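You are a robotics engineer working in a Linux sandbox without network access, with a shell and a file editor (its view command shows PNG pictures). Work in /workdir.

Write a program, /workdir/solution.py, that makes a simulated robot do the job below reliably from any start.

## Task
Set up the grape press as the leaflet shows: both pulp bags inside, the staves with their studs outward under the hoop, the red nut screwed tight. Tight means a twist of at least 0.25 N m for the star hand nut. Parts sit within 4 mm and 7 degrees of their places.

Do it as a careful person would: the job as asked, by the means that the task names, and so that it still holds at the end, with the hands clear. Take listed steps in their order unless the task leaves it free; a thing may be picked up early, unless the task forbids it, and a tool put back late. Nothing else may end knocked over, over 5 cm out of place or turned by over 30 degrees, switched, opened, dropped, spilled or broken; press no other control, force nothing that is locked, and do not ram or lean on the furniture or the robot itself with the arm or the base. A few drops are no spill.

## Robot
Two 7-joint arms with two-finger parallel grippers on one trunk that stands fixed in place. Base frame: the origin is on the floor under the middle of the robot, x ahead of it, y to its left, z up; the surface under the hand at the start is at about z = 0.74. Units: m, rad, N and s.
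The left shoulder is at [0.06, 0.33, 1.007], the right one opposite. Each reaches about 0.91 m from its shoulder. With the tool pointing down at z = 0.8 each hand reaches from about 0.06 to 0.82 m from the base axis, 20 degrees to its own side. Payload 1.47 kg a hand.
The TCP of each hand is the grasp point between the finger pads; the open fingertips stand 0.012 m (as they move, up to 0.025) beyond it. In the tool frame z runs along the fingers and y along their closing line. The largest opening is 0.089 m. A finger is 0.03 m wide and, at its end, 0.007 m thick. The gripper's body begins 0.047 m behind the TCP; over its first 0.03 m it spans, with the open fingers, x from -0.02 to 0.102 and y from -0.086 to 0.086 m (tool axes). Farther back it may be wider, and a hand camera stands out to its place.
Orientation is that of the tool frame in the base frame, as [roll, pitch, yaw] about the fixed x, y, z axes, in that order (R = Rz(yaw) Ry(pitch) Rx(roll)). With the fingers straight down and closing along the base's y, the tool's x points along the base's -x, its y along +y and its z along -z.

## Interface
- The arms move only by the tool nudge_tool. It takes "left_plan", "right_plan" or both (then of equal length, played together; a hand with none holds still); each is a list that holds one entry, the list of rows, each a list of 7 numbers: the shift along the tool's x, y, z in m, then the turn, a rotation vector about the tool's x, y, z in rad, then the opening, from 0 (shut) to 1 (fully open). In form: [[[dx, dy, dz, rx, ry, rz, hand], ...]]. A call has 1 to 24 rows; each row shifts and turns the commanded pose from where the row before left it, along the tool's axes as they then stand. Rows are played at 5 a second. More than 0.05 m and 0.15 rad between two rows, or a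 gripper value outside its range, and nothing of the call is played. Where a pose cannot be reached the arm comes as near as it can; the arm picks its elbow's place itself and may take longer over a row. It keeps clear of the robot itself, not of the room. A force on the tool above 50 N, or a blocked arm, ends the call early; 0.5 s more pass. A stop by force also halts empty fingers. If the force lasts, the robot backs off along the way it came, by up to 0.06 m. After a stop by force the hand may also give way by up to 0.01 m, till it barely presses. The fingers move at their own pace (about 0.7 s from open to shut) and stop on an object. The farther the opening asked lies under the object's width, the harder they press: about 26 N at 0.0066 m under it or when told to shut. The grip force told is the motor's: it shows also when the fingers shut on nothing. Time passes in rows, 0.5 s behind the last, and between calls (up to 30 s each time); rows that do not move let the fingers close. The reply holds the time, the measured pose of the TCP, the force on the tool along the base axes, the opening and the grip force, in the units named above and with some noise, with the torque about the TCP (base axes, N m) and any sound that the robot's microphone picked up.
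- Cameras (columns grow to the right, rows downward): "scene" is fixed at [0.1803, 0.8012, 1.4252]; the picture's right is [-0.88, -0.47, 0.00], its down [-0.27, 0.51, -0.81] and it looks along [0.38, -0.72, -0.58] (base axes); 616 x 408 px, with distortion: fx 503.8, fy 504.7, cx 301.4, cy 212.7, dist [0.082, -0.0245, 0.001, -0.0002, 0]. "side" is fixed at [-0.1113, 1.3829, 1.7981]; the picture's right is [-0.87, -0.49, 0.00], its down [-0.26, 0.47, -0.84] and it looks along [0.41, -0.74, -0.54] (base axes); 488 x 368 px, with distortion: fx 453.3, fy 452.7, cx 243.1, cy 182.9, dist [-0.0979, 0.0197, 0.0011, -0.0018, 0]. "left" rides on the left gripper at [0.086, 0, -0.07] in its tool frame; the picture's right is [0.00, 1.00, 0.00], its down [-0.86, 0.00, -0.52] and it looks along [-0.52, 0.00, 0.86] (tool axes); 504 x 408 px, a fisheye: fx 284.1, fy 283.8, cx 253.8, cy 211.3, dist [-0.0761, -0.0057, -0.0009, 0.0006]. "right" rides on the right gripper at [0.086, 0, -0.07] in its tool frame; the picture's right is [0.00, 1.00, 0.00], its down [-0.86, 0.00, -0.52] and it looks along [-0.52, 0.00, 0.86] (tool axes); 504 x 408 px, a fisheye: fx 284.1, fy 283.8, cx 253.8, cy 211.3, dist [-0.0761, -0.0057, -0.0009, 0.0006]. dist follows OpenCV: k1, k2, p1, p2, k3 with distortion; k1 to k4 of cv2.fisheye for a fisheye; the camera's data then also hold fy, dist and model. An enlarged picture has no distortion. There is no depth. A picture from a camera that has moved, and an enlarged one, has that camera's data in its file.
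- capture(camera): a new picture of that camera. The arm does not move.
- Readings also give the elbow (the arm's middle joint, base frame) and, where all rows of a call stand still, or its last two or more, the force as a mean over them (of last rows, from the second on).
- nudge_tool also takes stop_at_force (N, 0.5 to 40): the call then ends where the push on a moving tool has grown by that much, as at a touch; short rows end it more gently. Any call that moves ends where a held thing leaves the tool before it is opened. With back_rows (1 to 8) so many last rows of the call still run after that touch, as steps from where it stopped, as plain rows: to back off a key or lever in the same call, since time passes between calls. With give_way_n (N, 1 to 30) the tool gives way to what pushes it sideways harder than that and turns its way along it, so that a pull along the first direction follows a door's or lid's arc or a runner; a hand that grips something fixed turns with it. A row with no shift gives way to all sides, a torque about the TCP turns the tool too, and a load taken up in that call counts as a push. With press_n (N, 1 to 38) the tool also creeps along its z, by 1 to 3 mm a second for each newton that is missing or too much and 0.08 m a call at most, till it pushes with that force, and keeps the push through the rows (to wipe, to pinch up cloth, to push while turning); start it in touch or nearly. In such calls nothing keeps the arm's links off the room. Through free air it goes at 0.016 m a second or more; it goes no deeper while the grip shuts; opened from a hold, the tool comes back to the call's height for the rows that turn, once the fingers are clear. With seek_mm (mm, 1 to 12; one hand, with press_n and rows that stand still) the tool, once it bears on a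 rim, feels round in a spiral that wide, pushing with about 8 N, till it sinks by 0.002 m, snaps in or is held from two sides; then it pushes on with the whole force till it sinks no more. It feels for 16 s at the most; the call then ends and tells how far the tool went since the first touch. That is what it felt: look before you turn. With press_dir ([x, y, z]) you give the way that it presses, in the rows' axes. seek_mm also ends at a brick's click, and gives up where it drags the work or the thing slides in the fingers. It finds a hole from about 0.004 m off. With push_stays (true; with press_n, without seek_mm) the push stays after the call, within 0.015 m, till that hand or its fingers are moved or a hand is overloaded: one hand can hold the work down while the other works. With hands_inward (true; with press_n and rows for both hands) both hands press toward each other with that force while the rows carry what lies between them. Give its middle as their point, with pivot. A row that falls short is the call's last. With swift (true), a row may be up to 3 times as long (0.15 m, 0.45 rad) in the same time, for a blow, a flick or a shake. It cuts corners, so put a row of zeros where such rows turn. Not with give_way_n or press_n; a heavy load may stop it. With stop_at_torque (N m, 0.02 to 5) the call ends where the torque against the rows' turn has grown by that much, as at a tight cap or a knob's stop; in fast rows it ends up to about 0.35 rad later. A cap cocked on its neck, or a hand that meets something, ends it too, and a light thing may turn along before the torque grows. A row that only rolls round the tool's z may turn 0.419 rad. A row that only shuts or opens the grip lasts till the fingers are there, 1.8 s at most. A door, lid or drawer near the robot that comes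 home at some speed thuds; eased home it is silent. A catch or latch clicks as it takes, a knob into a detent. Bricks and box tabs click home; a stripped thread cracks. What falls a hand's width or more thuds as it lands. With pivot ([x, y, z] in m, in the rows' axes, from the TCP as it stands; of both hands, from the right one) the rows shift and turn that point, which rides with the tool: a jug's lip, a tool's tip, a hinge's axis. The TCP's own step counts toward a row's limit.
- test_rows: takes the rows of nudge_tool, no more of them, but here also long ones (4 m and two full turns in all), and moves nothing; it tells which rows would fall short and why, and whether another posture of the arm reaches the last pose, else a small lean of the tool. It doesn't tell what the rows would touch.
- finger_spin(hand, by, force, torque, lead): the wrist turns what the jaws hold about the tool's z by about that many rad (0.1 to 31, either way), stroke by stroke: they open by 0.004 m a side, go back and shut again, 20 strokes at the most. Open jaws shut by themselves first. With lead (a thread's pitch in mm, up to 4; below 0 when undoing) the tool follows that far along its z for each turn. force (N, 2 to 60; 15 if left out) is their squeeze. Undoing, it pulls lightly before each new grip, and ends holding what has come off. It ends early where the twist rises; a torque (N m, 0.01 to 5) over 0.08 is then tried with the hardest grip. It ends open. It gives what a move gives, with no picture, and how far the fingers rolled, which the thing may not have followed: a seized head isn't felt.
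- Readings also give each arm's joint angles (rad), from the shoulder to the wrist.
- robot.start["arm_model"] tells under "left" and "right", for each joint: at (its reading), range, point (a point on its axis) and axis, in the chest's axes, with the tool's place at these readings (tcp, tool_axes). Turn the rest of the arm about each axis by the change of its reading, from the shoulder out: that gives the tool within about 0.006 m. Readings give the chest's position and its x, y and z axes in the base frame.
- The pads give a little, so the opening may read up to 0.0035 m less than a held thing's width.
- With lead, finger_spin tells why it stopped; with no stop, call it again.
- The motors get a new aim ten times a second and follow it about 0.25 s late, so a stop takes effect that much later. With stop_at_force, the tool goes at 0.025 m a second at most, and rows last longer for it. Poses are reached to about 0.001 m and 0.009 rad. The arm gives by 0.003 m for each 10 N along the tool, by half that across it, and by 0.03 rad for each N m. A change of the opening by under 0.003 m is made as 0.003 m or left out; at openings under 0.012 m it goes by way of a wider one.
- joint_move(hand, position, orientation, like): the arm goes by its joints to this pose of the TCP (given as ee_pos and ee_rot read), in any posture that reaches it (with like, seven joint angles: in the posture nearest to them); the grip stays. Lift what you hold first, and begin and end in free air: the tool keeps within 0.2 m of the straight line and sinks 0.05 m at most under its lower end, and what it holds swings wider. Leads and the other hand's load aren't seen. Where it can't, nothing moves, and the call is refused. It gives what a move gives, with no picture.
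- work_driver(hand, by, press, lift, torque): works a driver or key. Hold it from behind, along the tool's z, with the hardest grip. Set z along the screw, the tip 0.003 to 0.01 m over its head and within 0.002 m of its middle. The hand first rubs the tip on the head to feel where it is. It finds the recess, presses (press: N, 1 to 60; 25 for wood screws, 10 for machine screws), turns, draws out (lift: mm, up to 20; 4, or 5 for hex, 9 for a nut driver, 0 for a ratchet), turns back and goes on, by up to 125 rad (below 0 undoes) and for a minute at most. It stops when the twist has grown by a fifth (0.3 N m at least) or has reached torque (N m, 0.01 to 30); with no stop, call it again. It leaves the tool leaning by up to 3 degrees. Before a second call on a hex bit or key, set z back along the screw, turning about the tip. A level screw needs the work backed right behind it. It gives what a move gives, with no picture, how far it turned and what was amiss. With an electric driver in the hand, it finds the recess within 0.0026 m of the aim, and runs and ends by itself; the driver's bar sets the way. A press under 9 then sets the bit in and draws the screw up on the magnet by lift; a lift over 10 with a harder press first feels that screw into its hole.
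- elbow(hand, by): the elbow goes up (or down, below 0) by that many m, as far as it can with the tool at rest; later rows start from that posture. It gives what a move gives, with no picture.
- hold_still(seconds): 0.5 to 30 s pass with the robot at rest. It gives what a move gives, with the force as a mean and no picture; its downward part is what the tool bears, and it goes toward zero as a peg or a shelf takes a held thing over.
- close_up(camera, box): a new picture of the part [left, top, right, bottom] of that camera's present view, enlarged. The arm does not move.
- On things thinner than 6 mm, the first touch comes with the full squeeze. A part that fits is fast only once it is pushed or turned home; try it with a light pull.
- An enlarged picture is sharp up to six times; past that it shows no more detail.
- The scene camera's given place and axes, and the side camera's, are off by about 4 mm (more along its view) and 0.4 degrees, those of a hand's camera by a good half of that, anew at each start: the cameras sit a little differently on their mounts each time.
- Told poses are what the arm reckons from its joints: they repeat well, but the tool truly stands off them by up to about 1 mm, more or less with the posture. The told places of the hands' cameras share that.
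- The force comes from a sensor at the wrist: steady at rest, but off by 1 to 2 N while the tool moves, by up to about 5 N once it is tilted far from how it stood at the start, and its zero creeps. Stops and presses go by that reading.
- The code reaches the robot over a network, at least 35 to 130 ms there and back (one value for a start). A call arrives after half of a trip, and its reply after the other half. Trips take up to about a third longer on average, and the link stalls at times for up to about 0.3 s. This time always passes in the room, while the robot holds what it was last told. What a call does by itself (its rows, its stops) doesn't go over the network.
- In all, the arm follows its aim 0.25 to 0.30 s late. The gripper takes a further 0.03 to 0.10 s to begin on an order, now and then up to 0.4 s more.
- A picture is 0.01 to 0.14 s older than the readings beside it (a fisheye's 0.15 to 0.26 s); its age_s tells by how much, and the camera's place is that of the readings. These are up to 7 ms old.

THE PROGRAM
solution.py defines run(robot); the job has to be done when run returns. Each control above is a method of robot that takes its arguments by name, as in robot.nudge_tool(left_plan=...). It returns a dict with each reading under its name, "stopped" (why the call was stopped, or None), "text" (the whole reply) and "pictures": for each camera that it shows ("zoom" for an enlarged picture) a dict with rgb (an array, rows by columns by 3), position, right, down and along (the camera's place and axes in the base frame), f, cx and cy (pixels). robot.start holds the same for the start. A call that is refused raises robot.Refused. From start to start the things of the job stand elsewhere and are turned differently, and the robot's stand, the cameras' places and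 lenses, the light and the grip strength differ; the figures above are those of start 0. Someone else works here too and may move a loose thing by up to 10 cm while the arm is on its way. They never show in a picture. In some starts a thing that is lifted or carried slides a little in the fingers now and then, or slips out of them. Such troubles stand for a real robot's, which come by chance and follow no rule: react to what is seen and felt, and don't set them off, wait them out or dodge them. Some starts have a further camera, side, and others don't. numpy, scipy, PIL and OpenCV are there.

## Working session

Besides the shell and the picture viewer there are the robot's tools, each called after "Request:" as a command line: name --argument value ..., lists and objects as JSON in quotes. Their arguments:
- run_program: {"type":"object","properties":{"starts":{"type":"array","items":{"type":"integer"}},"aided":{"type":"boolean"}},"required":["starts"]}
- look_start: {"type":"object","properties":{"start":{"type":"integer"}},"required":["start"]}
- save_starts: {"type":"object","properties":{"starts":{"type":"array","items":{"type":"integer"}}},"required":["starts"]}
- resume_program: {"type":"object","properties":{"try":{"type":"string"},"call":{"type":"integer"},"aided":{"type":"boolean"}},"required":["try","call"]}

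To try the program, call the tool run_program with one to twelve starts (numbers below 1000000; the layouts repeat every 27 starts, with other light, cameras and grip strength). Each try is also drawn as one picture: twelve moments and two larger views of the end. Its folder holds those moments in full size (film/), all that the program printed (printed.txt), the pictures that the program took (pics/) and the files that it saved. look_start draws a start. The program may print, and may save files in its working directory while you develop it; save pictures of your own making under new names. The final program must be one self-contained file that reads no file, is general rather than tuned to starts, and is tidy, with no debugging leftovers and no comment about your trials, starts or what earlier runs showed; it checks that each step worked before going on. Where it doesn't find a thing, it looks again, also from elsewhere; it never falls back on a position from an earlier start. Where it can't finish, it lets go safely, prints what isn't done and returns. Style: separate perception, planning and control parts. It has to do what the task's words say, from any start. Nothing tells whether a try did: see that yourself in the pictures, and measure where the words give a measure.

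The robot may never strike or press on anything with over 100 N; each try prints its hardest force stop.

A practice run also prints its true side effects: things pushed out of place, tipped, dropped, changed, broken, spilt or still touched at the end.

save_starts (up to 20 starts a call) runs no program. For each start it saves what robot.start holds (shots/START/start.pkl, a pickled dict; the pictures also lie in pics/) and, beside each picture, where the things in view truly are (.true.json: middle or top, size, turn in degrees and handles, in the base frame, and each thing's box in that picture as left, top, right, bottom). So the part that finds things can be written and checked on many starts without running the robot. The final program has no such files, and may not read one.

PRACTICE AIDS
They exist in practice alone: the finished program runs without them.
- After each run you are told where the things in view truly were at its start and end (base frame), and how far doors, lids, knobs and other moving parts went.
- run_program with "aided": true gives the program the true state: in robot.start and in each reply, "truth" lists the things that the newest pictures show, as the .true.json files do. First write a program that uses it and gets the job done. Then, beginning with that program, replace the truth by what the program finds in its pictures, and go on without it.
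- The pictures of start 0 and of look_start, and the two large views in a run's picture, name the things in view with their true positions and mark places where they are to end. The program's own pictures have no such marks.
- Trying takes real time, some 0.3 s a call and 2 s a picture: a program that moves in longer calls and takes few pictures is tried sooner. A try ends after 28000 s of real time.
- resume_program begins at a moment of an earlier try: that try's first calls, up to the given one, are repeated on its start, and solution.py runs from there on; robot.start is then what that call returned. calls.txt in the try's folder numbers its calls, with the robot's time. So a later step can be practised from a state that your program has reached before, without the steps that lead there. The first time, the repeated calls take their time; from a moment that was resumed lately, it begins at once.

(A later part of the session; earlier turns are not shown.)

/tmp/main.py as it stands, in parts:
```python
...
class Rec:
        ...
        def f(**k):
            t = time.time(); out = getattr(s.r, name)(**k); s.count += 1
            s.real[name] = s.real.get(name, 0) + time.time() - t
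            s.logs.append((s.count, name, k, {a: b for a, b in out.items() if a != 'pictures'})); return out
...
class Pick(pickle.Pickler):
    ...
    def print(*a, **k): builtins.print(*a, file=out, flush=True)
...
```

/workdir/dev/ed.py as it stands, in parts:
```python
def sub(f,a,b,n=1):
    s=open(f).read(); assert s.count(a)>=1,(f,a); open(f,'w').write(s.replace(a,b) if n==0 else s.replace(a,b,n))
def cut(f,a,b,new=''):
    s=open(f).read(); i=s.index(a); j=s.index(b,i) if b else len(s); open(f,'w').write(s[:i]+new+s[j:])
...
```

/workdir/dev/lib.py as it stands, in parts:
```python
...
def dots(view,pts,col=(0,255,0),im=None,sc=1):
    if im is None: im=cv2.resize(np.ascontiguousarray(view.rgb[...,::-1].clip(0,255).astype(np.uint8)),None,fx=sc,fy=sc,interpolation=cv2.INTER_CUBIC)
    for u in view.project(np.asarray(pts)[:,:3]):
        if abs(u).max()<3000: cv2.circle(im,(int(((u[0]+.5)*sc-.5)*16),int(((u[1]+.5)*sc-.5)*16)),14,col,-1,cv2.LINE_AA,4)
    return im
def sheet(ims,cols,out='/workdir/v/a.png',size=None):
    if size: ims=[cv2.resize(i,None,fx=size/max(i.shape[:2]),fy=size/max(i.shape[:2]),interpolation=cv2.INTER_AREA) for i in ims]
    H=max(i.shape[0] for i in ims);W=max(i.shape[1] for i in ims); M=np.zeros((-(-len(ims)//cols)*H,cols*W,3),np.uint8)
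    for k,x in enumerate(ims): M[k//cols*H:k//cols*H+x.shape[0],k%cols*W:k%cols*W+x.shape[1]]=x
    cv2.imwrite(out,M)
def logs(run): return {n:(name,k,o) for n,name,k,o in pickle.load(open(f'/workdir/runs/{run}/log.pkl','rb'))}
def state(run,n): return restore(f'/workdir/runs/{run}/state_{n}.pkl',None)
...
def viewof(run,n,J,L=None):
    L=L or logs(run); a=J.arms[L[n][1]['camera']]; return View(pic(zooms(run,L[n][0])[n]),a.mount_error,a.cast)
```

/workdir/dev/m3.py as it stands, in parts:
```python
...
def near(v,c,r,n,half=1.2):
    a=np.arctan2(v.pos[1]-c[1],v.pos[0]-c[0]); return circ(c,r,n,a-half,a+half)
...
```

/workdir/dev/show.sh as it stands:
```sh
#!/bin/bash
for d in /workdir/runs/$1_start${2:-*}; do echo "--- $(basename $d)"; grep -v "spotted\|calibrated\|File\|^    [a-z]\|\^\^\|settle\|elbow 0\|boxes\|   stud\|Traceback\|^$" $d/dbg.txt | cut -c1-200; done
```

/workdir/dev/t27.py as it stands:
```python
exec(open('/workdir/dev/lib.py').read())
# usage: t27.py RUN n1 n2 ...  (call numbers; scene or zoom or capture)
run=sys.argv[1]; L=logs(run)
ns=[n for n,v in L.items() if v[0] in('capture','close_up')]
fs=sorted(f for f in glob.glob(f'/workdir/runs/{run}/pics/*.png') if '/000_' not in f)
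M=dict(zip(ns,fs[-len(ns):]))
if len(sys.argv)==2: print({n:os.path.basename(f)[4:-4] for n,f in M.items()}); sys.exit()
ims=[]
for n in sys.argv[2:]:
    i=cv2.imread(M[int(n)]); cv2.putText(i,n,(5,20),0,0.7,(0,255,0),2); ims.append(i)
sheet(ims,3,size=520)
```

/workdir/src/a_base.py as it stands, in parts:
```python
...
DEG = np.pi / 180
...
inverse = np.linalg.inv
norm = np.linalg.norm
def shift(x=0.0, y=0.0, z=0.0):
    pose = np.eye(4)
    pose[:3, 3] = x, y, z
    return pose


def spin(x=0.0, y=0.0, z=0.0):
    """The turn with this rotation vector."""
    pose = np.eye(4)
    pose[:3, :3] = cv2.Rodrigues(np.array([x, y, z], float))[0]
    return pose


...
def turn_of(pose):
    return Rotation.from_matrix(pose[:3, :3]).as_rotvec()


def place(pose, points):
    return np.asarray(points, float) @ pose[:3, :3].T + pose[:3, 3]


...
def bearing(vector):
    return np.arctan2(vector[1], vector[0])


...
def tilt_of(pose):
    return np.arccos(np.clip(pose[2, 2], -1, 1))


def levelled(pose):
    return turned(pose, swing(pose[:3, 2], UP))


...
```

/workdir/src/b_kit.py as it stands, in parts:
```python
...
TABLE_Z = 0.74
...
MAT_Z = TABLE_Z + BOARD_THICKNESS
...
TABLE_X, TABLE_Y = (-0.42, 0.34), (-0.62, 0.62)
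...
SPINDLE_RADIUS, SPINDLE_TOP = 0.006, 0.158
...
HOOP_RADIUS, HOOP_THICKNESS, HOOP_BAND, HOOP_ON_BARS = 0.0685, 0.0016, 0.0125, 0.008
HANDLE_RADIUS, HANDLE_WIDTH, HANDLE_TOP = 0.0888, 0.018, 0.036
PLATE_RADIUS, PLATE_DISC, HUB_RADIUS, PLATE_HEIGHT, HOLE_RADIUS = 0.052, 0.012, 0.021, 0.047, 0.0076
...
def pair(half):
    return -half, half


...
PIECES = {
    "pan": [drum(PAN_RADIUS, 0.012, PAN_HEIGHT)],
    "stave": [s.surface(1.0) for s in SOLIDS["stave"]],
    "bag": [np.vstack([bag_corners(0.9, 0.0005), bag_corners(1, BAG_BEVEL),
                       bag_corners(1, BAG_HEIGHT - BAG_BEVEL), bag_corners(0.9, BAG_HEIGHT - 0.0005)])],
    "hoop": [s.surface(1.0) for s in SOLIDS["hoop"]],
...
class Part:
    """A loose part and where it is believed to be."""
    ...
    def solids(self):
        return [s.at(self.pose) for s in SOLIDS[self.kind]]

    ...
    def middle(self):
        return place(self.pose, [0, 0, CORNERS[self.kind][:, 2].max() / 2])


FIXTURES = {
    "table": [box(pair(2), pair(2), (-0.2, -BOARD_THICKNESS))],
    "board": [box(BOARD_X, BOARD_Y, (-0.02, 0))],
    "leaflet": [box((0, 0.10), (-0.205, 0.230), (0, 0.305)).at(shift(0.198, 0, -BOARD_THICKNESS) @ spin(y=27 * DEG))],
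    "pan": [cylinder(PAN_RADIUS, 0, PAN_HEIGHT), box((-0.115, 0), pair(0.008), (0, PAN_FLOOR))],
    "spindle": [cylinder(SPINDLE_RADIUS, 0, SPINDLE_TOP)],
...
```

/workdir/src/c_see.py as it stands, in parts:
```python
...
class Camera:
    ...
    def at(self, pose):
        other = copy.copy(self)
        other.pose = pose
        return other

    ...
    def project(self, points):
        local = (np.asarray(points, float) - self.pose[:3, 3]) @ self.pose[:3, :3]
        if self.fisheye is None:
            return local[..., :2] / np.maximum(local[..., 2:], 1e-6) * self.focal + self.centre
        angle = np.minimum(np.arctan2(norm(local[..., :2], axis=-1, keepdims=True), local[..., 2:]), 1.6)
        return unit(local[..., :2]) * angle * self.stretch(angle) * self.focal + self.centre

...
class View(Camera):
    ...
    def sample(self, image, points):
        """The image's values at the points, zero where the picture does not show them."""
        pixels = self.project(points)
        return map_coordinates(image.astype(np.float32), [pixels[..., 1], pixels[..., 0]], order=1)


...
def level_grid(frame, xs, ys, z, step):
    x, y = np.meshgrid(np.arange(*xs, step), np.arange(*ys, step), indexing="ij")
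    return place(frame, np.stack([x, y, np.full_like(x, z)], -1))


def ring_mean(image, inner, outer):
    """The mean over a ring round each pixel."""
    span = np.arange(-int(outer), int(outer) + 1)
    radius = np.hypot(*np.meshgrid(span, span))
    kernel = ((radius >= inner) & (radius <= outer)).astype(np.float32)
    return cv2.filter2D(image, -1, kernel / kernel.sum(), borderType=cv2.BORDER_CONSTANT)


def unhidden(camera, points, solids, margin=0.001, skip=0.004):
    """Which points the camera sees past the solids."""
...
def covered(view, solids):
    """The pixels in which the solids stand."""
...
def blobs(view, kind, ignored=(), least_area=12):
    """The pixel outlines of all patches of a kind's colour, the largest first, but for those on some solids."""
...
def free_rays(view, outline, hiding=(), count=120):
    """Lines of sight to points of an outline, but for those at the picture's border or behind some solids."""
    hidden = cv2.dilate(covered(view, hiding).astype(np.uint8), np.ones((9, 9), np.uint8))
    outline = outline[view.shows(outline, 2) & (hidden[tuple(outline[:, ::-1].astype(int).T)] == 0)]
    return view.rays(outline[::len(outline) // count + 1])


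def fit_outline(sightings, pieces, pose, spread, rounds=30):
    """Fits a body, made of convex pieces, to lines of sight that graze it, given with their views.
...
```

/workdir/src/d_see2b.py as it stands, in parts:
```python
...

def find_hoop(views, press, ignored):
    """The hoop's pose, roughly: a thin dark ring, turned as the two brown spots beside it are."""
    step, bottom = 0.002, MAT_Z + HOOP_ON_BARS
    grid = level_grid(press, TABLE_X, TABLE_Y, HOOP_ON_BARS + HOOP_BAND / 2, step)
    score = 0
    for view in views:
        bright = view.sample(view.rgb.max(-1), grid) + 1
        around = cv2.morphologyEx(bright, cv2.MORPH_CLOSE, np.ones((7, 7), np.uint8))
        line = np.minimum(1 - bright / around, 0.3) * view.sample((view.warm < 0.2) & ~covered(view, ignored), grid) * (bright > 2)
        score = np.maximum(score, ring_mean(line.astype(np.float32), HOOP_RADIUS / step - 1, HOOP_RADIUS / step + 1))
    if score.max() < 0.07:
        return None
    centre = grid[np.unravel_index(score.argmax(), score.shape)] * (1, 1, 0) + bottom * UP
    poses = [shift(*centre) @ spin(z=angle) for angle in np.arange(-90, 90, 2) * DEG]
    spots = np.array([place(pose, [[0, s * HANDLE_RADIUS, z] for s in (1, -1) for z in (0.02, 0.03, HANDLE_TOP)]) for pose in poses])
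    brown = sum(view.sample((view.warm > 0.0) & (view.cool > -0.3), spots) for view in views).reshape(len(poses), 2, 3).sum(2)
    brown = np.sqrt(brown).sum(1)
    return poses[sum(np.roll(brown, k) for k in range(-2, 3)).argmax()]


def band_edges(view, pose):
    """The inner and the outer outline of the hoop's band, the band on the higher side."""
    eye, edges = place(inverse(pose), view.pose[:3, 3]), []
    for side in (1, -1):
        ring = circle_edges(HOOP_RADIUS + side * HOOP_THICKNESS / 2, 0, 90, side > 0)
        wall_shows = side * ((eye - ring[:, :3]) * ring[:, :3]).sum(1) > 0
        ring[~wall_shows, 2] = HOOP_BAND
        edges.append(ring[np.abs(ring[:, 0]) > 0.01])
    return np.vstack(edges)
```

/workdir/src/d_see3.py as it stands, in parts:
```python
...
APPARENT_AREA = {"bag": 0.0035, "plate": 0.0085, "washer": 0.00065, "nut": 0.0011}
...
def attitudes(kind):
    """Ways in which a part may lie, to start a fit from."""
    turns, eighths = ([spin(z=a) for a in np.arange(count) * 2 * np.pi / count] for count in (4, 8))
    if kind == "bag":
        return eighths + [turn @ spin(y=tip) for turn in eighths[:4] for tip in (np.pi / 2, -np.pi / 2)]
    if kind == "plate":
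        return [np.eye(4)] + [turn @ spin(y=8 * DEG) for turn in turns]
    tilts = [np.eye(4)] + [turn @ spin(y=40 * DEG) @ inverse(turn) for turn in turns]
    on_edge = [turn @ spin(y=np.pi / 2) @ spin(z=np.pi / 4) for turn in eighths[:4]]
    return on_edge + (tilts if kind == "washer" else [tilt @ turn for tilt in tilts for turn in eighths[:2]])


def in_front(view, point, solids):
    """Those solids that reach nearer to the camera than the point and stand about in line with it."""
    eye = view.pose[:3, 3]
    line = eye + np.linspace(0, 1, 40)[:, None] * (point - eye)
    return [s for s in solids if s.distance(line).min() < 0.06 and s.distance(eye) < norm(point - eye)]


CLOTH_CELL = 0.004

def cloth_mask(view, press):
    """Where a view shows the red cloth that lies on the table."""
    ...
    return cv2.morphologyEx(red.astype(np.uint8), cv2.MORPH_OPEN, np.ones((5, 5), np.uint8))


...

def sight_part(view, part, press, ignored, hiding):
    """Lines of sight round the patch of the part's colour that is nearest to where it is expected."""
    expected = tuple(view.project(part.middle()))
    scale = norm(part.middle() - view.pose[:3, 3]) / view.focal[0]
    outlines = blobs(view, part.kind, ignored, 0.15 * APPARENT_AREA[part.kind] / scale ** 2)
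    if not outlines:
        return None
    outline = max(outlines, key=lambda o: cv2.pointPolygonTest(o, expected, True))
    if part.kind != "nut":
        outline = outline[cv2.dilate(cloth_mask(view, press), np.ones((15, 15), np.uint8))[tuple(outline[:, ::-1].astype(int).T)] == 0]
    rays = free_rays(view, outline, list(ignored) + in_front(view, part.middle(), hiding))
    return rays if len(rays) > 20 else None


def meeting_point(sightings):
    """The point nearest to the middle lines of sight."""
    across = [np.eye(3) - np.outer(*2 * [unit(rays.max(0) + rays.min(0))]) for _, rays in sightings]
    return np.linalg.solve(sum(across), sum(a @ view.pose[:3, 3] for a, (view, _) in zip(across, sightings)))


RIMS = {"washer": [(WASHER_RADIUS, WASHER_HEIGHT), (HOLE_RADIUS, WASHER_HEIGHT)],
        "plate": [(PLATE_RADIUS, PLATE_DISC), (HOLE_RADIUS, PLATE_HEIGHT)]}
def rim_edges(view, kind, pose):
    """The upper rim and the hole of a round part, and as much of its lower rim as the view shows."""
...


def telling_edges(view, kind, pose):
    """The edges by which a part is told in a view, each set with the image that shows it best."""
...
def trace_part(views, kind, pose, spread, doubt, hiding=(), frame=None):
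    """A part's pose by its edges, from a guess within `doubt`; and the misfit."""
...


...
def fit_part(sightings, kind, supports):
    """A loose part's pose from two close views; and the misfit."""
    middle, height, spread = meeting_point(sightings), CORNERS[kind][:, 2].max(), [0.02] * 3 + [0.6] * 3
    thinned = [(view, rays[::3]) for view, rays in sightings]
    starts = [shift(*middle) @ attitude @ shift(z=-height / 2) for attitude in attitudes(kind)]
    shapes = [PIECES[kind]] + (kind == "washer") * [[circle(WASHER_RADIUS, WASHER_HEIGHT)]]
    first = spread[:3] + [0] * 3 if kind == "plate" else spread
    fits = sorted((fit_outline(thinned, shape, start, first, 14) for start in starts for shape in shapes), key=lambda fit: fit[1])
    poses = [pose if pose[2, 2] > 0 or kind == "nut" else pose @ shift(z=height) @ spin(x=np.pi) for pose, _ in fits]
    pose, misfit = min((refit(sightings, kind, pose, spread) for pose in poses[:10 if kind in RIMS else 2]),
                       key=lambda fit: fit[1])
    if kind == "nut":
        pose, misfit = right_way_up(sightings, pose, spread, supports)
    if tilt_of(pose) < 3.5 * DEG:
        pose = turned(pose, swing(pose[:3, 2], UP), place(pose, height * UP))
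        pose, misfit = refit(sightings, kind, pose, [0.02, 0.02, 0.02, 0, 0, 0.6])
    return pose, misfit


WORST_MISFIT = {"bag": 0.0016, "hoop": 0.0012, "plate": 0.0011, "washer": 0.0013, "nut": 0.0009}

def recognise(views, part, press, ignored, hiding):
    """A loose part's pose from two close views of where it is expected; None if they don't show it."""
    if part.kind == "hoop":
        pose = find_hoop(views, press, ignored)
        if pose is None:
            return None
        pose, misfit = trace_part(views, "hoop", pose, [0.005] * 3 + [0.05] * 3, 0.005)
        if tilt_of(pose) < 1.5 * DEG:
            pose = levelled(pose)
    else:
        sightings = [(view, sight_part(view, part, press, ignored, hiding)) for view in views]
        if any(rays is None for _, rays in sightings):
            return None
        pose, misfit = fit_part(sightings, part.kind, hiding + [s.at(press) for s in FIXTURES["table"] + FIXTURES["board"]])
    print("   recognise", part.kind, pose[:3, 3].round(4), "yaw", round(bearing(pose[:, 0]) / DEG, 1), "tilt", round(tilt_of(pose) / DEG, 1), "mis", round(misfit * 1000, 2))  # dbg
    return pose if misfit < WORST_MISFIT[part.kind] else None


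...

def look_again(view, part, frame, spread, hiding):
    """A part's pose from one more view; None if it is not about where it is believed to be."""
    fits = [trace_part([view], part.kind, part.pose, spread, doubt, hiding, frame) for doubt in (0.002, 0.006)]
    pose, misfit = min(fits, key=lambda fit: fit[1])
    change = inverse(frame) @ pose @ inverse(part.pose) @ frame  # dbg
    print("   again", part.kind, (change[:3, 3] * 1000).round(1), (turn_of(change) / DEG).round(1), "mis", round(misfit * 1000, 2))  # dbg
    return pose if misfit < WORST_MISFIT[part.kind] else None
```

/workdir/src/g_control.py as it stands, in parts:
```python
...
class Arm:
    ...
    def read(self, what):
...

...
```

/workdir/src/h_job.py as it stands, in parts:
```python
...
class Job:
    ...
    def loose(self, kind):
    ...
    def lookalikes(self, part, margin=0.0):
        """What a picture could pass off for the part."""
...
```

View /workdir/v/a.png

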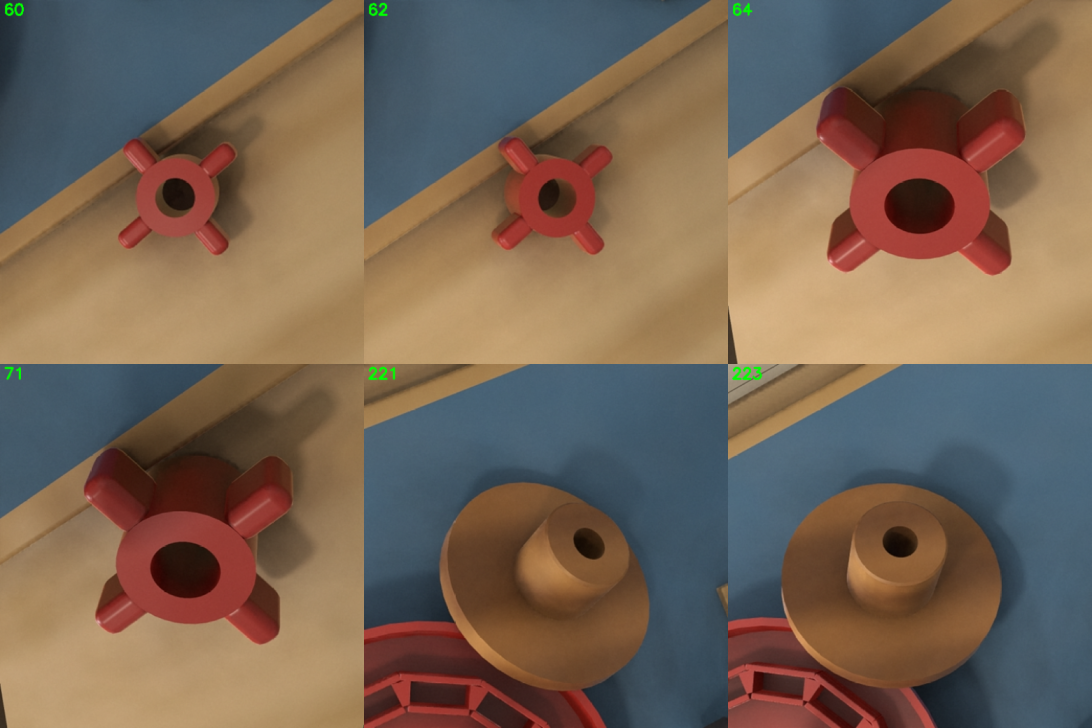

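```bash
cd /workdir; cp -r src src_bak8
cat dev/ed.py; cat > dev/t28.py <<'E'
exec(open('/workdir/dev/lib.py').read())
import time
ims=[]
for run,st,ns in (('032_start104',158,(161,163)),('032_start104',158,(166,168)),('032_start70',217,(221,223)),('032_start70',217,(226,228)),('032_start104',136,(147,149)),('032_start70',217,(246,248))):
    J=state(run,st); L=logs(run); vs=[viewof(run,n,J,L) for n in ns]
    for kind in ('plate',):
        part,=J.loose(kind)
        if ns[0]==246: continue
        if run.endswith('70'): continue
    ims
print([ (n,v[1]) for n,v in logs('032_start70').items() if 205<n<222 and v[0]!='nudge_tool'])
E
ls runs/032_start70/*.pkl; dev/show.sh 032 70 | cut -c1-150 | grep -v twins | sed -n 63,110p
```

```text
def sub(f,a,b,n=1):
    s=open(f).read(); assert s.count(a)>=1,(f,a); open(f,'w').write(s.replace(a,b) if n==0 else s.replace(a,b,n))
def cut(f,a,b,new=''):
    s=open(f).read(); i=s.index(a); j=s.index(b,i) if b else len(s); open(f,'w').write(s[:i]+new+s[j:])
J,P,F,G,K='src/h_job.py','src/e_plan.py','src/f_plan2.py','src/g_control.py','src/b_kit.py'
runs/032_start70/log.pkl
runs/032_start70/state_104.pkl
runs/032_start70/state_126.pkl
runs/032_start70/state_140.pkl
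runs/032_start70/state_196.pkl
runs/032_start70/state_217.pkl
runs/032_start70/state_235.pkl
runs/032_start70/state_258.pkl
runs/032_start70/state_275.pkl
runs/032_start70/state_291.pkl
runs/032_start70/state_57.pkl
== checkpoint dropped washer call 196 t 345.7
   recognise washer [0.574  0.0389 0.7526] yaw -2.2 tilt 0.0 mis 0.0
   recognise plate [ 0.7695 -0.0293  0.7515] yaw -90.0 tilt 0.0 mis 0.12
[362s #207] take plate right cost 1.2 w 0.042 0.063 roll 0 lean [16, 16] to [0.655 0.13  0.833] 0
   again plate [-0. -0.  0.] [-0.  0. -0.] mis 0.02
   grip plate 0.042 27.8 [ 0.5 -0.7  0.1]
[376s #214] DROP plate 0.4398825661499534 [0.726 0.034 0.932]
== checkpoint dropped plate call 217 t 379.6
[388s #220]   elsewhere plate 0.018
   recognise plate [0.7286 0.0383 0.769 ] yaw 0.0 tilt 9.8 mis 1.4
[393s #225]   elsewhere plate 0.001
   recognise plate [0.7295 0.0357 0.7667] yaw 0.0 tilt 5.8 mis 1.39
[403s #235] TROUBLE the plate is not to be found
== checkpoint trouble call 235 t 403.4
   recognise hoop [ 0.6209 -0.1096  0.7603] yaw 0.7 tilt 0.0 mis 0.45
   TRUTH err [-0.1  0.4  0.3] tilt 0 yaw -90.0
[420s #249] take hoop left cost 0.1 w 0.018 0.036 roll 0 lean [0, 0] to [0.655 0.13  0.845] 0
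   again hoop [ 1.5 -0.7 -0. ] [ 0.   0.  -0.1] mis 0.67
   grip hoop 0.0181 28.1 [ 1.5 -0.5 -0.5]
[432s #255] DROP hoop 0.024779135470680735 [ 0.621 -0.11   0.93 ]
== checkpoint dropped hoop call 258 t 435.4
[444s #262]   elsewhere hoop 0.006
   recognise hoop [ 0.6221 -0.1042  0.761 ] yaw 1.5 tilt 0.0 mis 0.51
   TRUTH err [-0.9 -0.2  1. ] tilt 0 yaw -89.0
[450s #266] take hoop left cost 0.1 w 0.018 0.036 roll 0 lean [0, 0] to [0.655 0.13  0.845] 0
   again hoop [ 1.9 -0.3 -0. ] [ 0.   0.  -0.2] mis 0.71
   grip hoop 0.0181 27.7 [ 1.  -0.3 -0.5]
[462s #272] DROP hoop 0.00841566085836074 [ 0.621 -0.104  0.93 ]
== checkpoint dropped hoop call 275 t 465.6
[472s #278]   elsewhere hoop 0.006
   recognise hoop [ 0.6219 -0.0981  0.7607] yaw 1.8 tilt 0.0 mis 0.5
   TRUTH err [-1.1 -0.1  0.7] tilt 0 yaw -88.0
[479s #282] take hoop left cost 0.1 w 0.018 0.036 roll 0 lean [0, 0] to [0.655 0.13  0.845] 0
   again hoop [ 1.9 -0.1 -0. ] [ 0.   0.  -0.2] mis 0.59
   grip hoop 0.0181 28.5 [ 0.1 -0.1 -0.5]
[490s #288] DROP hoop 0.34924659964833377 [ 0.632 -0.022  0.932]
== checkpoint dropped hoop call 291 t 493.5
[500s #294]   elsewhere hoop 0.005
   recognise hoop [ 0.6366 -0.0206  0.7789] yaw -3.0 tilt 17.1 mis 0.87
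   TRUTH err [-0.3  0.5  0.1] tilt 18 yaw -92.0
real 1028 {'nudge_tool': 810, 'joint_move': 34, 'hold_still': 35, 'capture': 44, 'close_up': 66, 'elbow': 15}
```

```bash
cd /workdir; cat > dev/t28.py <<'E'
exec(open('/workdir/dev/lib.py').read())
import time
ims=[]
for run,st,ns in (('032_start104',158,(161,163)),('032_start104',158,(166,168)),('032_start70',217,(221,223)),('032_start70',217,(226,228)),('032_start104',136,(147,149)),('032_start70',196,(205,207))):
    J=state(run,st); L=logs(run); vs=[viewof(run,n,J,L) for n in ns]
    part,=J.loose('plate'); t=time.time()
    if st in (158,217): part.pose=shift(*part.pose[:2,3],MAT_Z)
    pose=recognise(vs,part,J.press,J.lookalikes(part),J.solids(part,'table','board')); print(time.time()-t)
    if pose is not None: ims+= [dots(v,place(pose,rim_edges(v,'plate',pose)[:,:3])) for v in vs[:1]]
sheet(ims,3,size=360)
E
python3 - <<'E'
exec(open('dev/ed.py').read())
D='src/d_see3.py'
sub(D,'''        return [np.eye(4)] + [turn @ spin(y=8 * DEG) for turn in turns]
''','''        return [np.eye(4)] + [turn @ spin(y=tilt) for tilt, ways in ((8 * DEG, turns), (28 * DEG, eighths), (55 * DEG, eighths)) for turn in ways]
''')
sub(D,'''    first = spread[:3] + [0] * 3 if kind == "plate" else spread
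''','''    first = spread[:3] + [0.1] * 3 if kind == "plate" else spread
''')
E
python3 dev/t28.py
```

```text
   recognise plate [ 0.7206 -0.1068  0.779 ] yaw 6.4 tilt 32.5 mis 0.14
0.9253060817718506
   recognise plate [ 0.721  -0.1069  0.7785] yaw -48.5 tilt 32.4 mis 0.03
0.7233321666717529
   recognise plate [0.7288 0.0344 0.778 ] yaw -95.9 tilt 31.1 mis 0.07
0.7379817962646484
   recognise plate [0.7289 0.0344 0.7775] yaw -179.6 tilt 31.5 mis 0.51
0.8151850700378418
   recognise plate [ 0.7668 -0.1728  0.7518] yaw -134.3 tilt 0.0 mis 0.15
0.8136928081512451
   recognise plate [ 0.7695 -0.0293  0.7515] yaw 179.6 tilt 0.0 mis 0.1
0.7715499401092529
```

```bash
cd /workdir; python3 - <<'E'
exec(open('dev/ed.py').read())
D='src/d_see3.py'; H='src/d_see2b.py'
cut(H,'def find_hoop','def band_edges','''def dark_lines(view, ignored, width):
    """High on what is grey and darker than its surroundings, and narrower than so many pixels."""
    bright = view.rgb.max(-1) + 1
    around = cv2.morphologyEx(bright, cv2.MORPH_CLOSE, np.ones((int(width) | 1,) * 2, np.uint8))
    return np.minimum(1 - bright / around, 0.3) * ((view.warm < 0.2) & ~covered(view, ignored) & (bright > 2))


def outlines_image(view):
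    """High on edges of any contrast."""
    slopes = [cv2.Sobel(view.rgb, cv2.CV_32F, dx, 1 - dx) for dx in (0, 1)]
    return cv2.dilate(np.minimum(np.sqrt(np.square(slopes).sum((0, 3))) / 40, 1), np.ones((3, 3), np.uint8))


def find_rings(views, images, radius, near):
    """Poses of a ring that the images show round a point, at any height and leaning any way; the likeliest first."""
    step, span, found = 0.002, pair(radius + 0.06), []
    leans = [spin(z=2 * np.pi * k / count) @ spin(y=tilt * DEG)
             for tilt, count in zip(range(0, 64, 9), (1, 6, 12, 16, 20, 24, 24, 24)) for k in range(count)]
    for lean, z in itertools.product(leans, np.arange(TABLE_Z, MAT_Z + SPINDLE_TOP, 0.01)):
        if z - radius * np.sin(tilt_of(lean)) > TABLE_Z - 0.005:
            grid = level_grid(shift(*near[:2], z) @ lean, span, span, 0, step)
            seen = sum(view.sample(image, grid) for view, image in zip(views, images))
            score = ring_mean(seen, radius / step - 0.8, radius / step + 0.8)
            found.append((score.max(), shift(*grid[np.unravel_index(score.argmax(), score.shape)]) @ lean))
    return [pose for _, pose in sorted(found, key=lambda one: -one[0])[:8]]


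def hoop_on(views, ring):
    """The hoop whose band has this middle and lean, turned as the two brown spots beside it are."""
    poses = [ring @ shift(z=-HOOP_BAND / 2) @ spin(z=angle) for angle in np.arange(-90, 90, 2) * DEG]
    spots = np.array([place(pose, [[0, s * HANDLE_RADIUS, z] for s in (1, -1) for z in (0.02, 0.03, HANDLE_TOP)]) for pose in poses])
    brown = sum(view.sample((view.warm > 0.0) & (view.cool > -0.3), spots) for view in views).reshape(len(poses), 2, 3).sum(2)
    brown = np.sqrt(brown).sum(1)
    return poses[sum(np.roll(brown, k) for k in range(-2, 3)).argmax()]


def find_hoop(views, press, ignored):
    """The pose, roughly, of a hoop that lies about level on the board or the table; or None."""
    step = 0.002
    grid = level_grid(press, TABLE_X, TABLE_Y, HOOP_ON_BARS + HOOP_BAND / 2, step)
    score = 0
    for view in views:
        bright = view.sample(view.rgb.max(-1), grid) + 1
        around = cv2.morphologyEx(bright, cv2.MORPH_CLOSE, np.ones((7, 7), np.uint8))
        line = np.minimum(1 - bright / around, 0.3) * view.sample((view.warm < 0.2) & ~covered(view, ignored), grid) * (bright > 2)
        score = np.maximum(score, ring_mean(line.astype(np.float32), HOOP_RADIUS / step - 1, HOOP_RADIUS / step + 1))
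    return hoop_on(views, shift(*grid[np.unravel_index(score.argmax(), score.shape)])) if score.max() > 0.07 else None


''')
E
cat > dev/t29.py <<'E'
exec(open('/workdir/dev/lib.py').read())
import time
ims=[]
for run,st,ns,kind in (('032_start104',211,(214,216),'hoop'),('032_start104',211,(219,221),'hoop'),('032_start70',291,(295,297),'hoop'),('032_start104',158,(161,163),'plate'),('032_start70',217,(221,223),'plate'),('032_start70',217,(226,228),'plate')):
    J=state(run,st); L=logs(run); vs=[viewof(run,n,J,L) for n in ns]
    part,=J.loose(kind); t=time.time()
    if kind=='hoop':
        rings=find_rings(vs,[dark_lines(v,J.lookalikes(part),0.014*v.focal[0]/0.27) for v in vs],HOOP_RADIUS,part.middle())
        starts=[hoop_on(vs,r) for r in rings]
    else:
        starts=[r@shift(z=-PLATE_DISC) for r in find_rings(vs,[outlines_image(v) for v in vs],PLATE_RADIUS,part.middle())]
    t1=time.time()-t
    fits=[trace_part(vs,kind,s,[0.005]*3+[0.1]*3,0.005) for s in starts]
    print(kind,round(t1,1),[(round(tilt_of(s)/DEG),round(tilt_of(p)/DEG),round(m*1000,2)) for s,(p,m) in zip(starts,fits)])
    pose=min(fits,key=lambda f:f[1])[0]; print(Part(kind,pose).middle().round(4), bearing(pose[:,0])/DEG)
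    ims+= [dots(v,place(pose,np.vstack([e for e,_ in telling_edges(v,kind,pose)])[:,:3])) for v in vs[:1]]
sheet(ims,3,size=420)
E
python3 dev/t29.py
```

```text
hoop 8.0 [(36, 36, np.float64(1.33)), (18, 21, np.float64(0.61)), (18, 22, np.float64(0.62)), (36, 37, np.float64(1.26)), (36, 38, np.float64(1.39)), (45, 38, np.float64(1.35)), (36, 35, np.float64(1.31)), (45, 39, np.float64(1.32))]
[ 0.6336 -0.1542  0.8019] 176.11708744994496
hoop 7.3 [(18, 21, np.float64(0.62)), (18, 21, np.float64(0.62)), (27, 21, np.float64(0.64)), (18, 21, np.float64(0.65)), (18, 21, np.float64(0.64)), (9, 21, np.float64(0.61)), (27, 21, np.float64(0.65)), (27, 21, np.float64(0.66))]
[ 0.6336 -0.154   0.8032] 176.37981077332668
hoop 7.0 [(18, 16, np.float64(1.45)), (27, 18, np.float64(0.71)), (18, 18, np.float64(0.66)), (27, 23, np.float64(1.31)), (27, 23, np.float64(1.48)), (27, 19, np.float64(0.74)), (18, 22, np.float64(1.3)), (18, 15, np.float64(1.47))]
[ 0.6346 -0.0259  0.7974] 176.99320487111316
plate 5.9 [(27, 26, np.float64(1.3)), (27, 26, np.float64(1.21)), (9, 9, np.float64(1.4)), (18, 16, np.float64(1.37)), (18, 17, np.float64(1.36)), (27, 32, np.float64(0.17)), (18, 21, np.float64(1.53)), (9, 5, np.float64(1.44))]
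[ 0.7275 -0.1173  0.7989] -44.68592117121862
plate 6.0 [(27, 25, np.float64(1.32)), (27, 31, np.float64(0.13)), (27, 25, np.float64(1.32)), (18, 19, np.float64(1.51)), (18, 21, np.float64(1.44)), (27, 31, np.float64(0.13)), (18, 19, np.float64(1.5)), (9, 15, np.float64(1.45))]
[0.7355 0.0244 0.7982] -44.79354897935878
plate 5.7 [(27, 27, np.float64(1.36)), (27, 31, np.float64(0.51)), (18, 15, np.float64(1.58)), (27, 23, np.float64(1.47)), (27, 31, np.float64(0.55)), (63, 62, np.float64(1.55)), (18, 21, np.float64(1.61)), (63, 64, np.float64(1.52))]
[0.7358 0.0242 0.7975] -67.73930282546607
```

View /workdir/v/a.png

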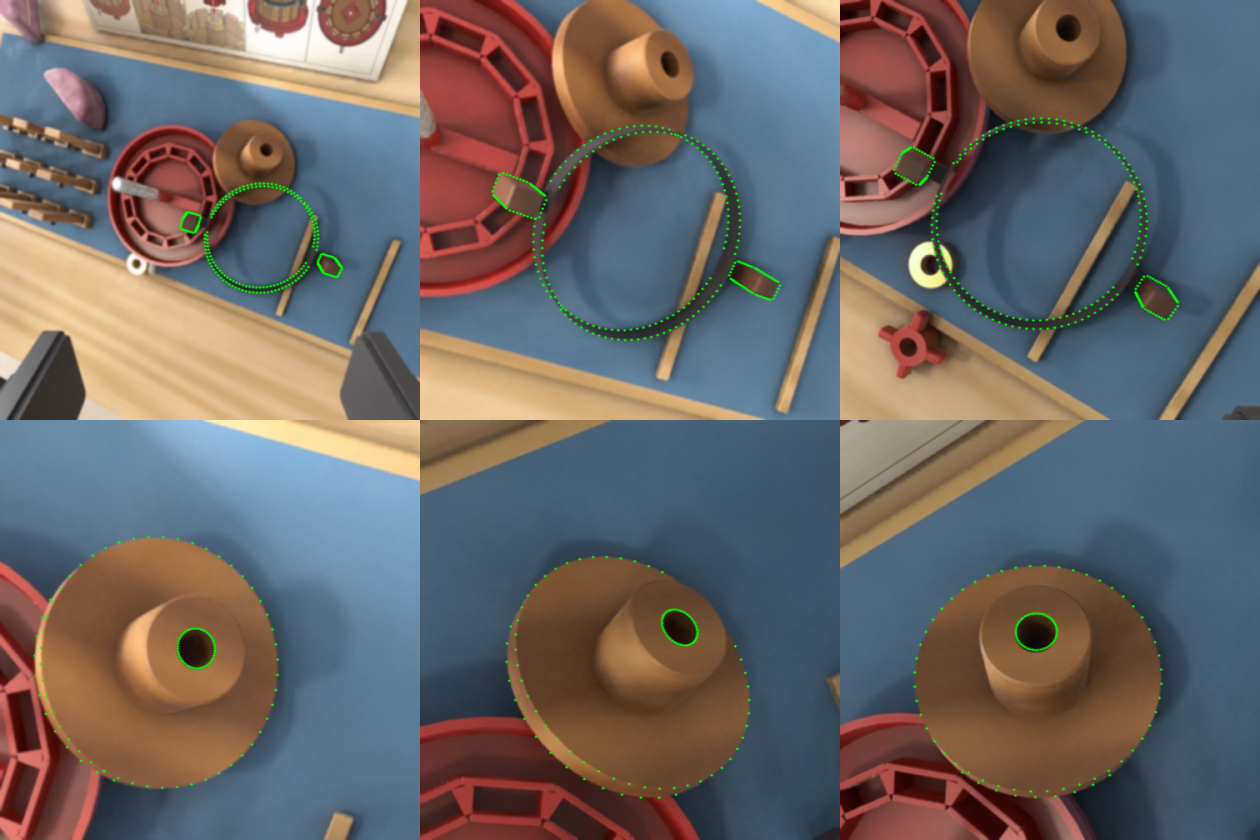

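```bash
cd /workdir; python3 - <<'E'
exec(open('dev/ed.py').read())
D='src/d_see3.py'; H='src/d_see2b.py'; C='src/c_see.py'
sub(H,"[:8]]","[:16]]")
cut(D,'def in_front','CLOTH_CELL =')
cut(D,'def sight_part','def meeting_point','''def sight_part(view, part, press, ignored):
    """Lines of sight round the patch of the part's colour that is nearest to where it is expected."""
    expected = tuple(view.project(part.middle()))
    scale = norm(part.middle() - view.pose[:3, 3]) / view.focal[0]
    outlines = blobs(view, part.kind, ignored, 0.15 * APPARENT_AREA[part.kind] / scale ** 2)
    outline = max(outlines, key=lambda o: cv2.pointPolygonTest(o, expected, True), default=np.zeros((0, 2)))
    if part.kind != "nut":
        outline = outline[cv2.dilate(cloth_mask(view, press), np.ones((15, 15), np.uint8))[tuple(outline[:, ::-1].astype(int).T)] == 0]
    return free_rays(view, outline, ignored)


''')
sub(D,'''RIMS = {"washer"''','''def sightings_of(views, part, press, ignored, hiding):
    """Each view with its lines of sight that graze the part, not something before it; None if they are too few."""
    sightings = [(view, sight_part(view, part, press, ignored)) for view in views]
    if min(len(rays) for _, rays in sightings) < 20:
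        return None
    middle, kept = meeting_point(sightings), []
    for view, rays in sightings:
        eye = view.pose[:3, 3]
        kept.append((view, rays[unhidden(view, eye + rays * (rays @ (middle - eye))[:, None], hiding, 0.0025)]))
    return kept if min(len(rays) for _, rays in kept) >= 20 else None


RIMS = {"washer"''')
cut(D,'WORST_MISFIT = {','def look_again','''def fit_hoop(views, press, ignored):
    """The pose of a hoop that lies about level, from two close views; and the misfit."""
    pose = find_hoop(views, press, ignored)
    if pose is None:
        return None, np.inf
    pose, misfit = trace_part(views, "hoop", pose, [0.005] * 3 + [0.05] * 3, 0.005)
    return levelled(pose) if tilt_of(pose) < 1.5 * DEG else pose, misfit


def fit_leaning(views, part, ignored, hiding):
    """The pose of the hoop or the plate where it leans or rests on other things; and the misfit."""
    if part.kind == "hoop":
        images = [dark_lines(view, ignored, 0.014 * view.focal[0] / norm(part.middle() - view.pose[:3, 3])) for view in views]
        starts = [hoop_on(views, ring) for ring in find_rings(views, images, HOOP_RADIUS, part.middle())]
    else:
        starts = [ring @ shift(z=-PLATE_DISC) for ring in find_rings(views, [outlines_image(v) for v in views], PLATE_RADIUS, part.middle())]
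    fits, spread = [], [0.008] * 3 + [0.15] * 3
    for start in starts:
        for doubt in (0.009, 0.004):
            fits.append(trace_part(views, part.kind, start, spread, doubt, hiding))
            start = fits[-1][0]
    return min(fits, key=lambda fit: fit[1])


WORST_MISFIT = {"bag": 0.0016, "hoop": 0.0012, "plate": 0.0011, "washer": 0.0013, "nut": 0.0009}
WORST_GLIMPSE = 0.0015


def recognise(views, part, press, ignored, hiding):
    """A loose part's pose from two close views of where it is expected; None if they don't show it."""
    if part.kind == "hoop":
        pose, misfit = fit_hoop(views, press, ignored)
    else:
        sightings = sightings_of(views, part, press, ignored, hiding)
        supports = hiding + [s.at(press) for s in FIXTURES["table"] + FIXTURES["board"]]
        pose, misfit = fit_part(sightings, part.kind, supports) if sightings else (None, np.inf)
    if part.kind in ("hoop", "plate") and misfit > 0.7 * WORST_MISFIT[part.kind]:
        pose, misfit = min((pose, misfit), fit_leaning(views, part, ignored, hiding), key=lambda fit: fit[1])
    if pose is not None: print("   recognise", part.kind, pose[:3, 3].round(4), "yaw", round(bearing(pose[:, 0]) / DEG, 1), "tilt", round(tilt_of(pose) / DEG, 1), "mis", round(misfit * 1000, 2))  # dbg
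    return pose if misfit < WORST_MISFIT[part.kind] else None


def see_offered(views, bag, press, hiding):
    """The pose of a bag that one hand holds out to the other, from the views of both."""
    sightings = sightings_of(views, bag, press, (), hiding)
    if sightings:
        pose, misfit = fit_outline(sightings, PIECES["bag"], bag.pose, [0.01, 0.01, 0.003, 0.01, 0.01, 0.2])
        print("   offered", ((inverse(bag.pose) @ pose)[:3, 3] * 1000).round(1), (turn_of(inverse(bag.pose) @ pose) / DEG).round(1), "mis", round(misfit * 1000, 2))  # dbg
        if misfit < WORST_MISFIT["bag"]:
            return pose
    return bag.pose


''')
sub(D,'''def look_again(view, part, frame, spread, hiding):''','''def look_again(view, part, frame, spread, hiding, worst=WORST_GLIMPSE):''')
sub(D,'''round(misfit * 1000, 2))  # dbg
    return pose if misfit < WORST_MISFIT[part.kind] else None
''' ,'''round(misfit * 1000, 2))  # dbg
    return pose if misfit < WORST_MISFIT[part.kind] else None
''')
s=open(D).read(); i=s.rindex('WORST_MISFIT[part.kind]'); open(D,'w').write(s[:i]+'worst'+s[i+len('WORST_MISFIT[part.kind]'):])
E
grep -n "in_front\|sight_part\|free_rays" src/*.py dev/t*.py | cut -c1-140; tail -12 src/d_see3.py | cut -c1-150; grep -h "again\|placed" runs/026_start10[04]/dbg.txt runs/031*/dbg.txt | cut -c1-100 | head -70
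```

```text
src/c_see.py:149:def free_rays(view, outline, hiding=(), count=120):
src/c_see.py:339:    sightings = [(view, free_rays(view, outline)) for view in views for outline in blobs(view, "pan")[:1]]
src/d_see3.py:67:def sight_part(view, part, press, ignored):
src/d_see3.py:75:    return free_rays(view, outline, ignored)
src/d_see3.py:86:    sightings = [(view, sight_part(view, part, press, ignored)) for view in views]
dev/t24.py:14:            r=sight_part(v,bag,J.lookalikes(bag),J.solids(bag,'table','board'))
dev/t25.py:9:        r=sight_part(v,bag,J.lookalikes(bag),J.solids(bag,'table','board'))
dev/t6.py:20:        S=[(v,sight_part(v,part,ign)) for v in V]
        if misfit < WORST_MISFIT["bag"]:
            return pose
    return bag.pose


def look_again(view, part, frame, spread, hiding, worst=WORST_GLIMPSE):
    """A part's pose from one more view; None if it is not about where it is believed to be."""
    fits = [trace_part([view], part.kind, part.pose, spread, doubt, hiding, frame) for doubt in (0.002, 0.006)]
    pose, misfit = min(fits, key=lambda fit: fit[1])
    change = inverse(frame) @ pose @ inverse(part.pose) @ frame  # dbg
    print("   again", part.kind, (change[:3, 3] * 1000).round(1), (turn_of(change) / DEG).round(1), "mis", round(misfit * 1000, 2))  # dbg
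    return pose if misfit < worst else None
   again bag [0.3 0.7 0. ] [0.  0.  2.4] mis 0.88
   again bag [ 0.9 -0.6  0. ] [ 0.   0.  -0.2] mis 0.89
[76s #45] placed True
   again bag [ 1.7 -0.7  0. ] [0.  0.  0.1] mis 0.96
   again bag [-0.6  0.2  0. ] [-0.  -0.  -0.2] mis 1.0
[111s #66] placed True
   again hoop [ 0.5  0.2 -0. ] [-0.  0.  0.] mis 0.39
   again hoop [ 1.6 -0.  -0.8] [ 0.  -0.1  0. ] mis 0.55
   again hoop [-1.3  2.2 -0. ] [0.  0.  0.1] mis 0.68
[489s #275] placed True
   again plate [ 0.1  0.2 -0. ] [-0.  0.  0.] mis 0.04
   again plate [-0.1 -0.   0.4] [ 0.  -0.1 -0. ] mis 0.31
   again plate [-0.8  0.3  0. ] [ 0. -0. -0.] mis 1.1
[525s #298] placed True
   again washer [-0.2  0.2  0. ] [-0.  0. -0.] mis 0.24
   again washer [ 0.5 -0.   0.2] [ 0.  -0.3  0. ] mis 0.74
   again washer [-0.2  0.   0. ] [-0.  0.  0.] mis 0.38
[560s #320] placed True
   again nut [ 0.6  0.1 -0. ] [-0.  -0.   0.1] mis 0.43
   again nut [-1.5 -0.   4.2] [ 0.  -0.2  0. ] mis 0.68
   again nut [ 0.  -0.  -1.4] [ 0.   0.  -0.5] mis 0.95
[761s #344] placed False
   again bag [1.5 0.  0. ] [ 0.   0.  -0.2] mis 0.97
   again bag [0.1 0.1 0. ] [0. 0. 1.] mis 0.36
   again bag [ 1.9 -0.1  0. ] [0.  0.  0.6] mis 0.32
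[122s #64] placed True
   again bag [0.3 2.5 0. ] [0.  0.  0.4] mis 0.25
   again bag [1.  0.8 0. ] [-0.   0.   0.5] mis 0.4
   again bag [ 0.1  1.6 -0. ] [ 0.  -0.  -1.6] mis 0.56
[197s #100] placed True
   again hoop [ 1.4  0.3 -0. ] [-0.   0.   0.3] mis 0.51
   again hoop [ 1.1 -0.  -0.1] [ 0.  -0.8  0. ] mis 0.47
   again hoop [-0.   0.8 -0. ] [-0.   0.   0.2] mis 0.7
[577s #300] placed True
   again plate [ 0.2  0.3 -0. ] [-0. -0.  0.] mis 0.2
   again plate [-0.2 -0.   0.9] [-0.   0.1 -0. ] mis 0.41
   again plate [ 0.3 -0.2  0. ] [-0.  0.  0.] mis 0.45
[614s #321] placed True
   again washer [ 0.2 -0.5 -0. ] [ 0.  -0.  -0.7] mis 0.74
   again washer [ 0.8  0.5 -0. ] [ 0. -0.  0.] mis 0.62
   again washer [-0.5  0.   2.2] [-0.  -0.6  0. ] mis 1.18
   again washer [1.  0.1 0. ] [-0.  0. -0.] mis 0.33
[684s #360] placed True
   again nut [-0.5 -0.8 -0. ] [-0.   0.  -0.3] mis 0.92
   again nut [-0.1 -0.7 -0. ] [ 0.   0.  -0.3] mis 0.87
   again nut [ 0.1  0.3 -0. ] [-0.  0. -0.] mis 0.71
   again nut [ 0.3 -0.   1.2] [ 0.  -0.1  0. ] mis 1.1
   again nut [-0.   0.  -1.8] [-0.  -0.  -1.7] mis 1.1
[937s #408] placed False
   again bag [-0.6 -1.1  0. ] [0.  0.  0.1] mis 0.76
   again bag [ 0.4 -1.3  0. ] [ 0.  -0.  -0.8] mis 0.36
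[72s #43] placed True
   again bag [-0.2  0.7 -0. ] [0.  0.  1.3] mis 1.01
   again bag [-0.6 -0.1  0. ] [ 0.   0.  -0.3] mis 0.49
   again bag [-0.6  1.5  0. ] [0.  0.  1.1] mis 0.76
[169s #91] placed True
   again bag [-0.5  0.5  0. ] [0.  0.  2.1] mis 0.78
   again bag [-1.4 -0.6  0. ] [ 0.  0. -0.] mis 0.65
   again bag [0.3 0.5 0. ] [0. 0. 1.] mis 0.72
[117s #64] placed True
   again bag [-1.7 -0.5 -0. ] [ 0.  -0.   1.1] mis 0.58
   again bag [ 0.7  0.3 -0. ] [-0.   0.  -0.1] mis 0.52
   again bag [-0.4  0.3  0. ] [ 0.  -0.  -0.1] mis 0.6
   again bag [-1.6 -0.3  0. ] [ 0.  -0.   0.3] mis 0.67
[272s #127] placed True
   again bag [ 0.8 -0.9  0. ] [ 0.   0.  -0.2] mis 0.94
   again bag [0.5 1.  0. ] [0. 0. 2.] mis 0.58
[76s #45] placed True
```

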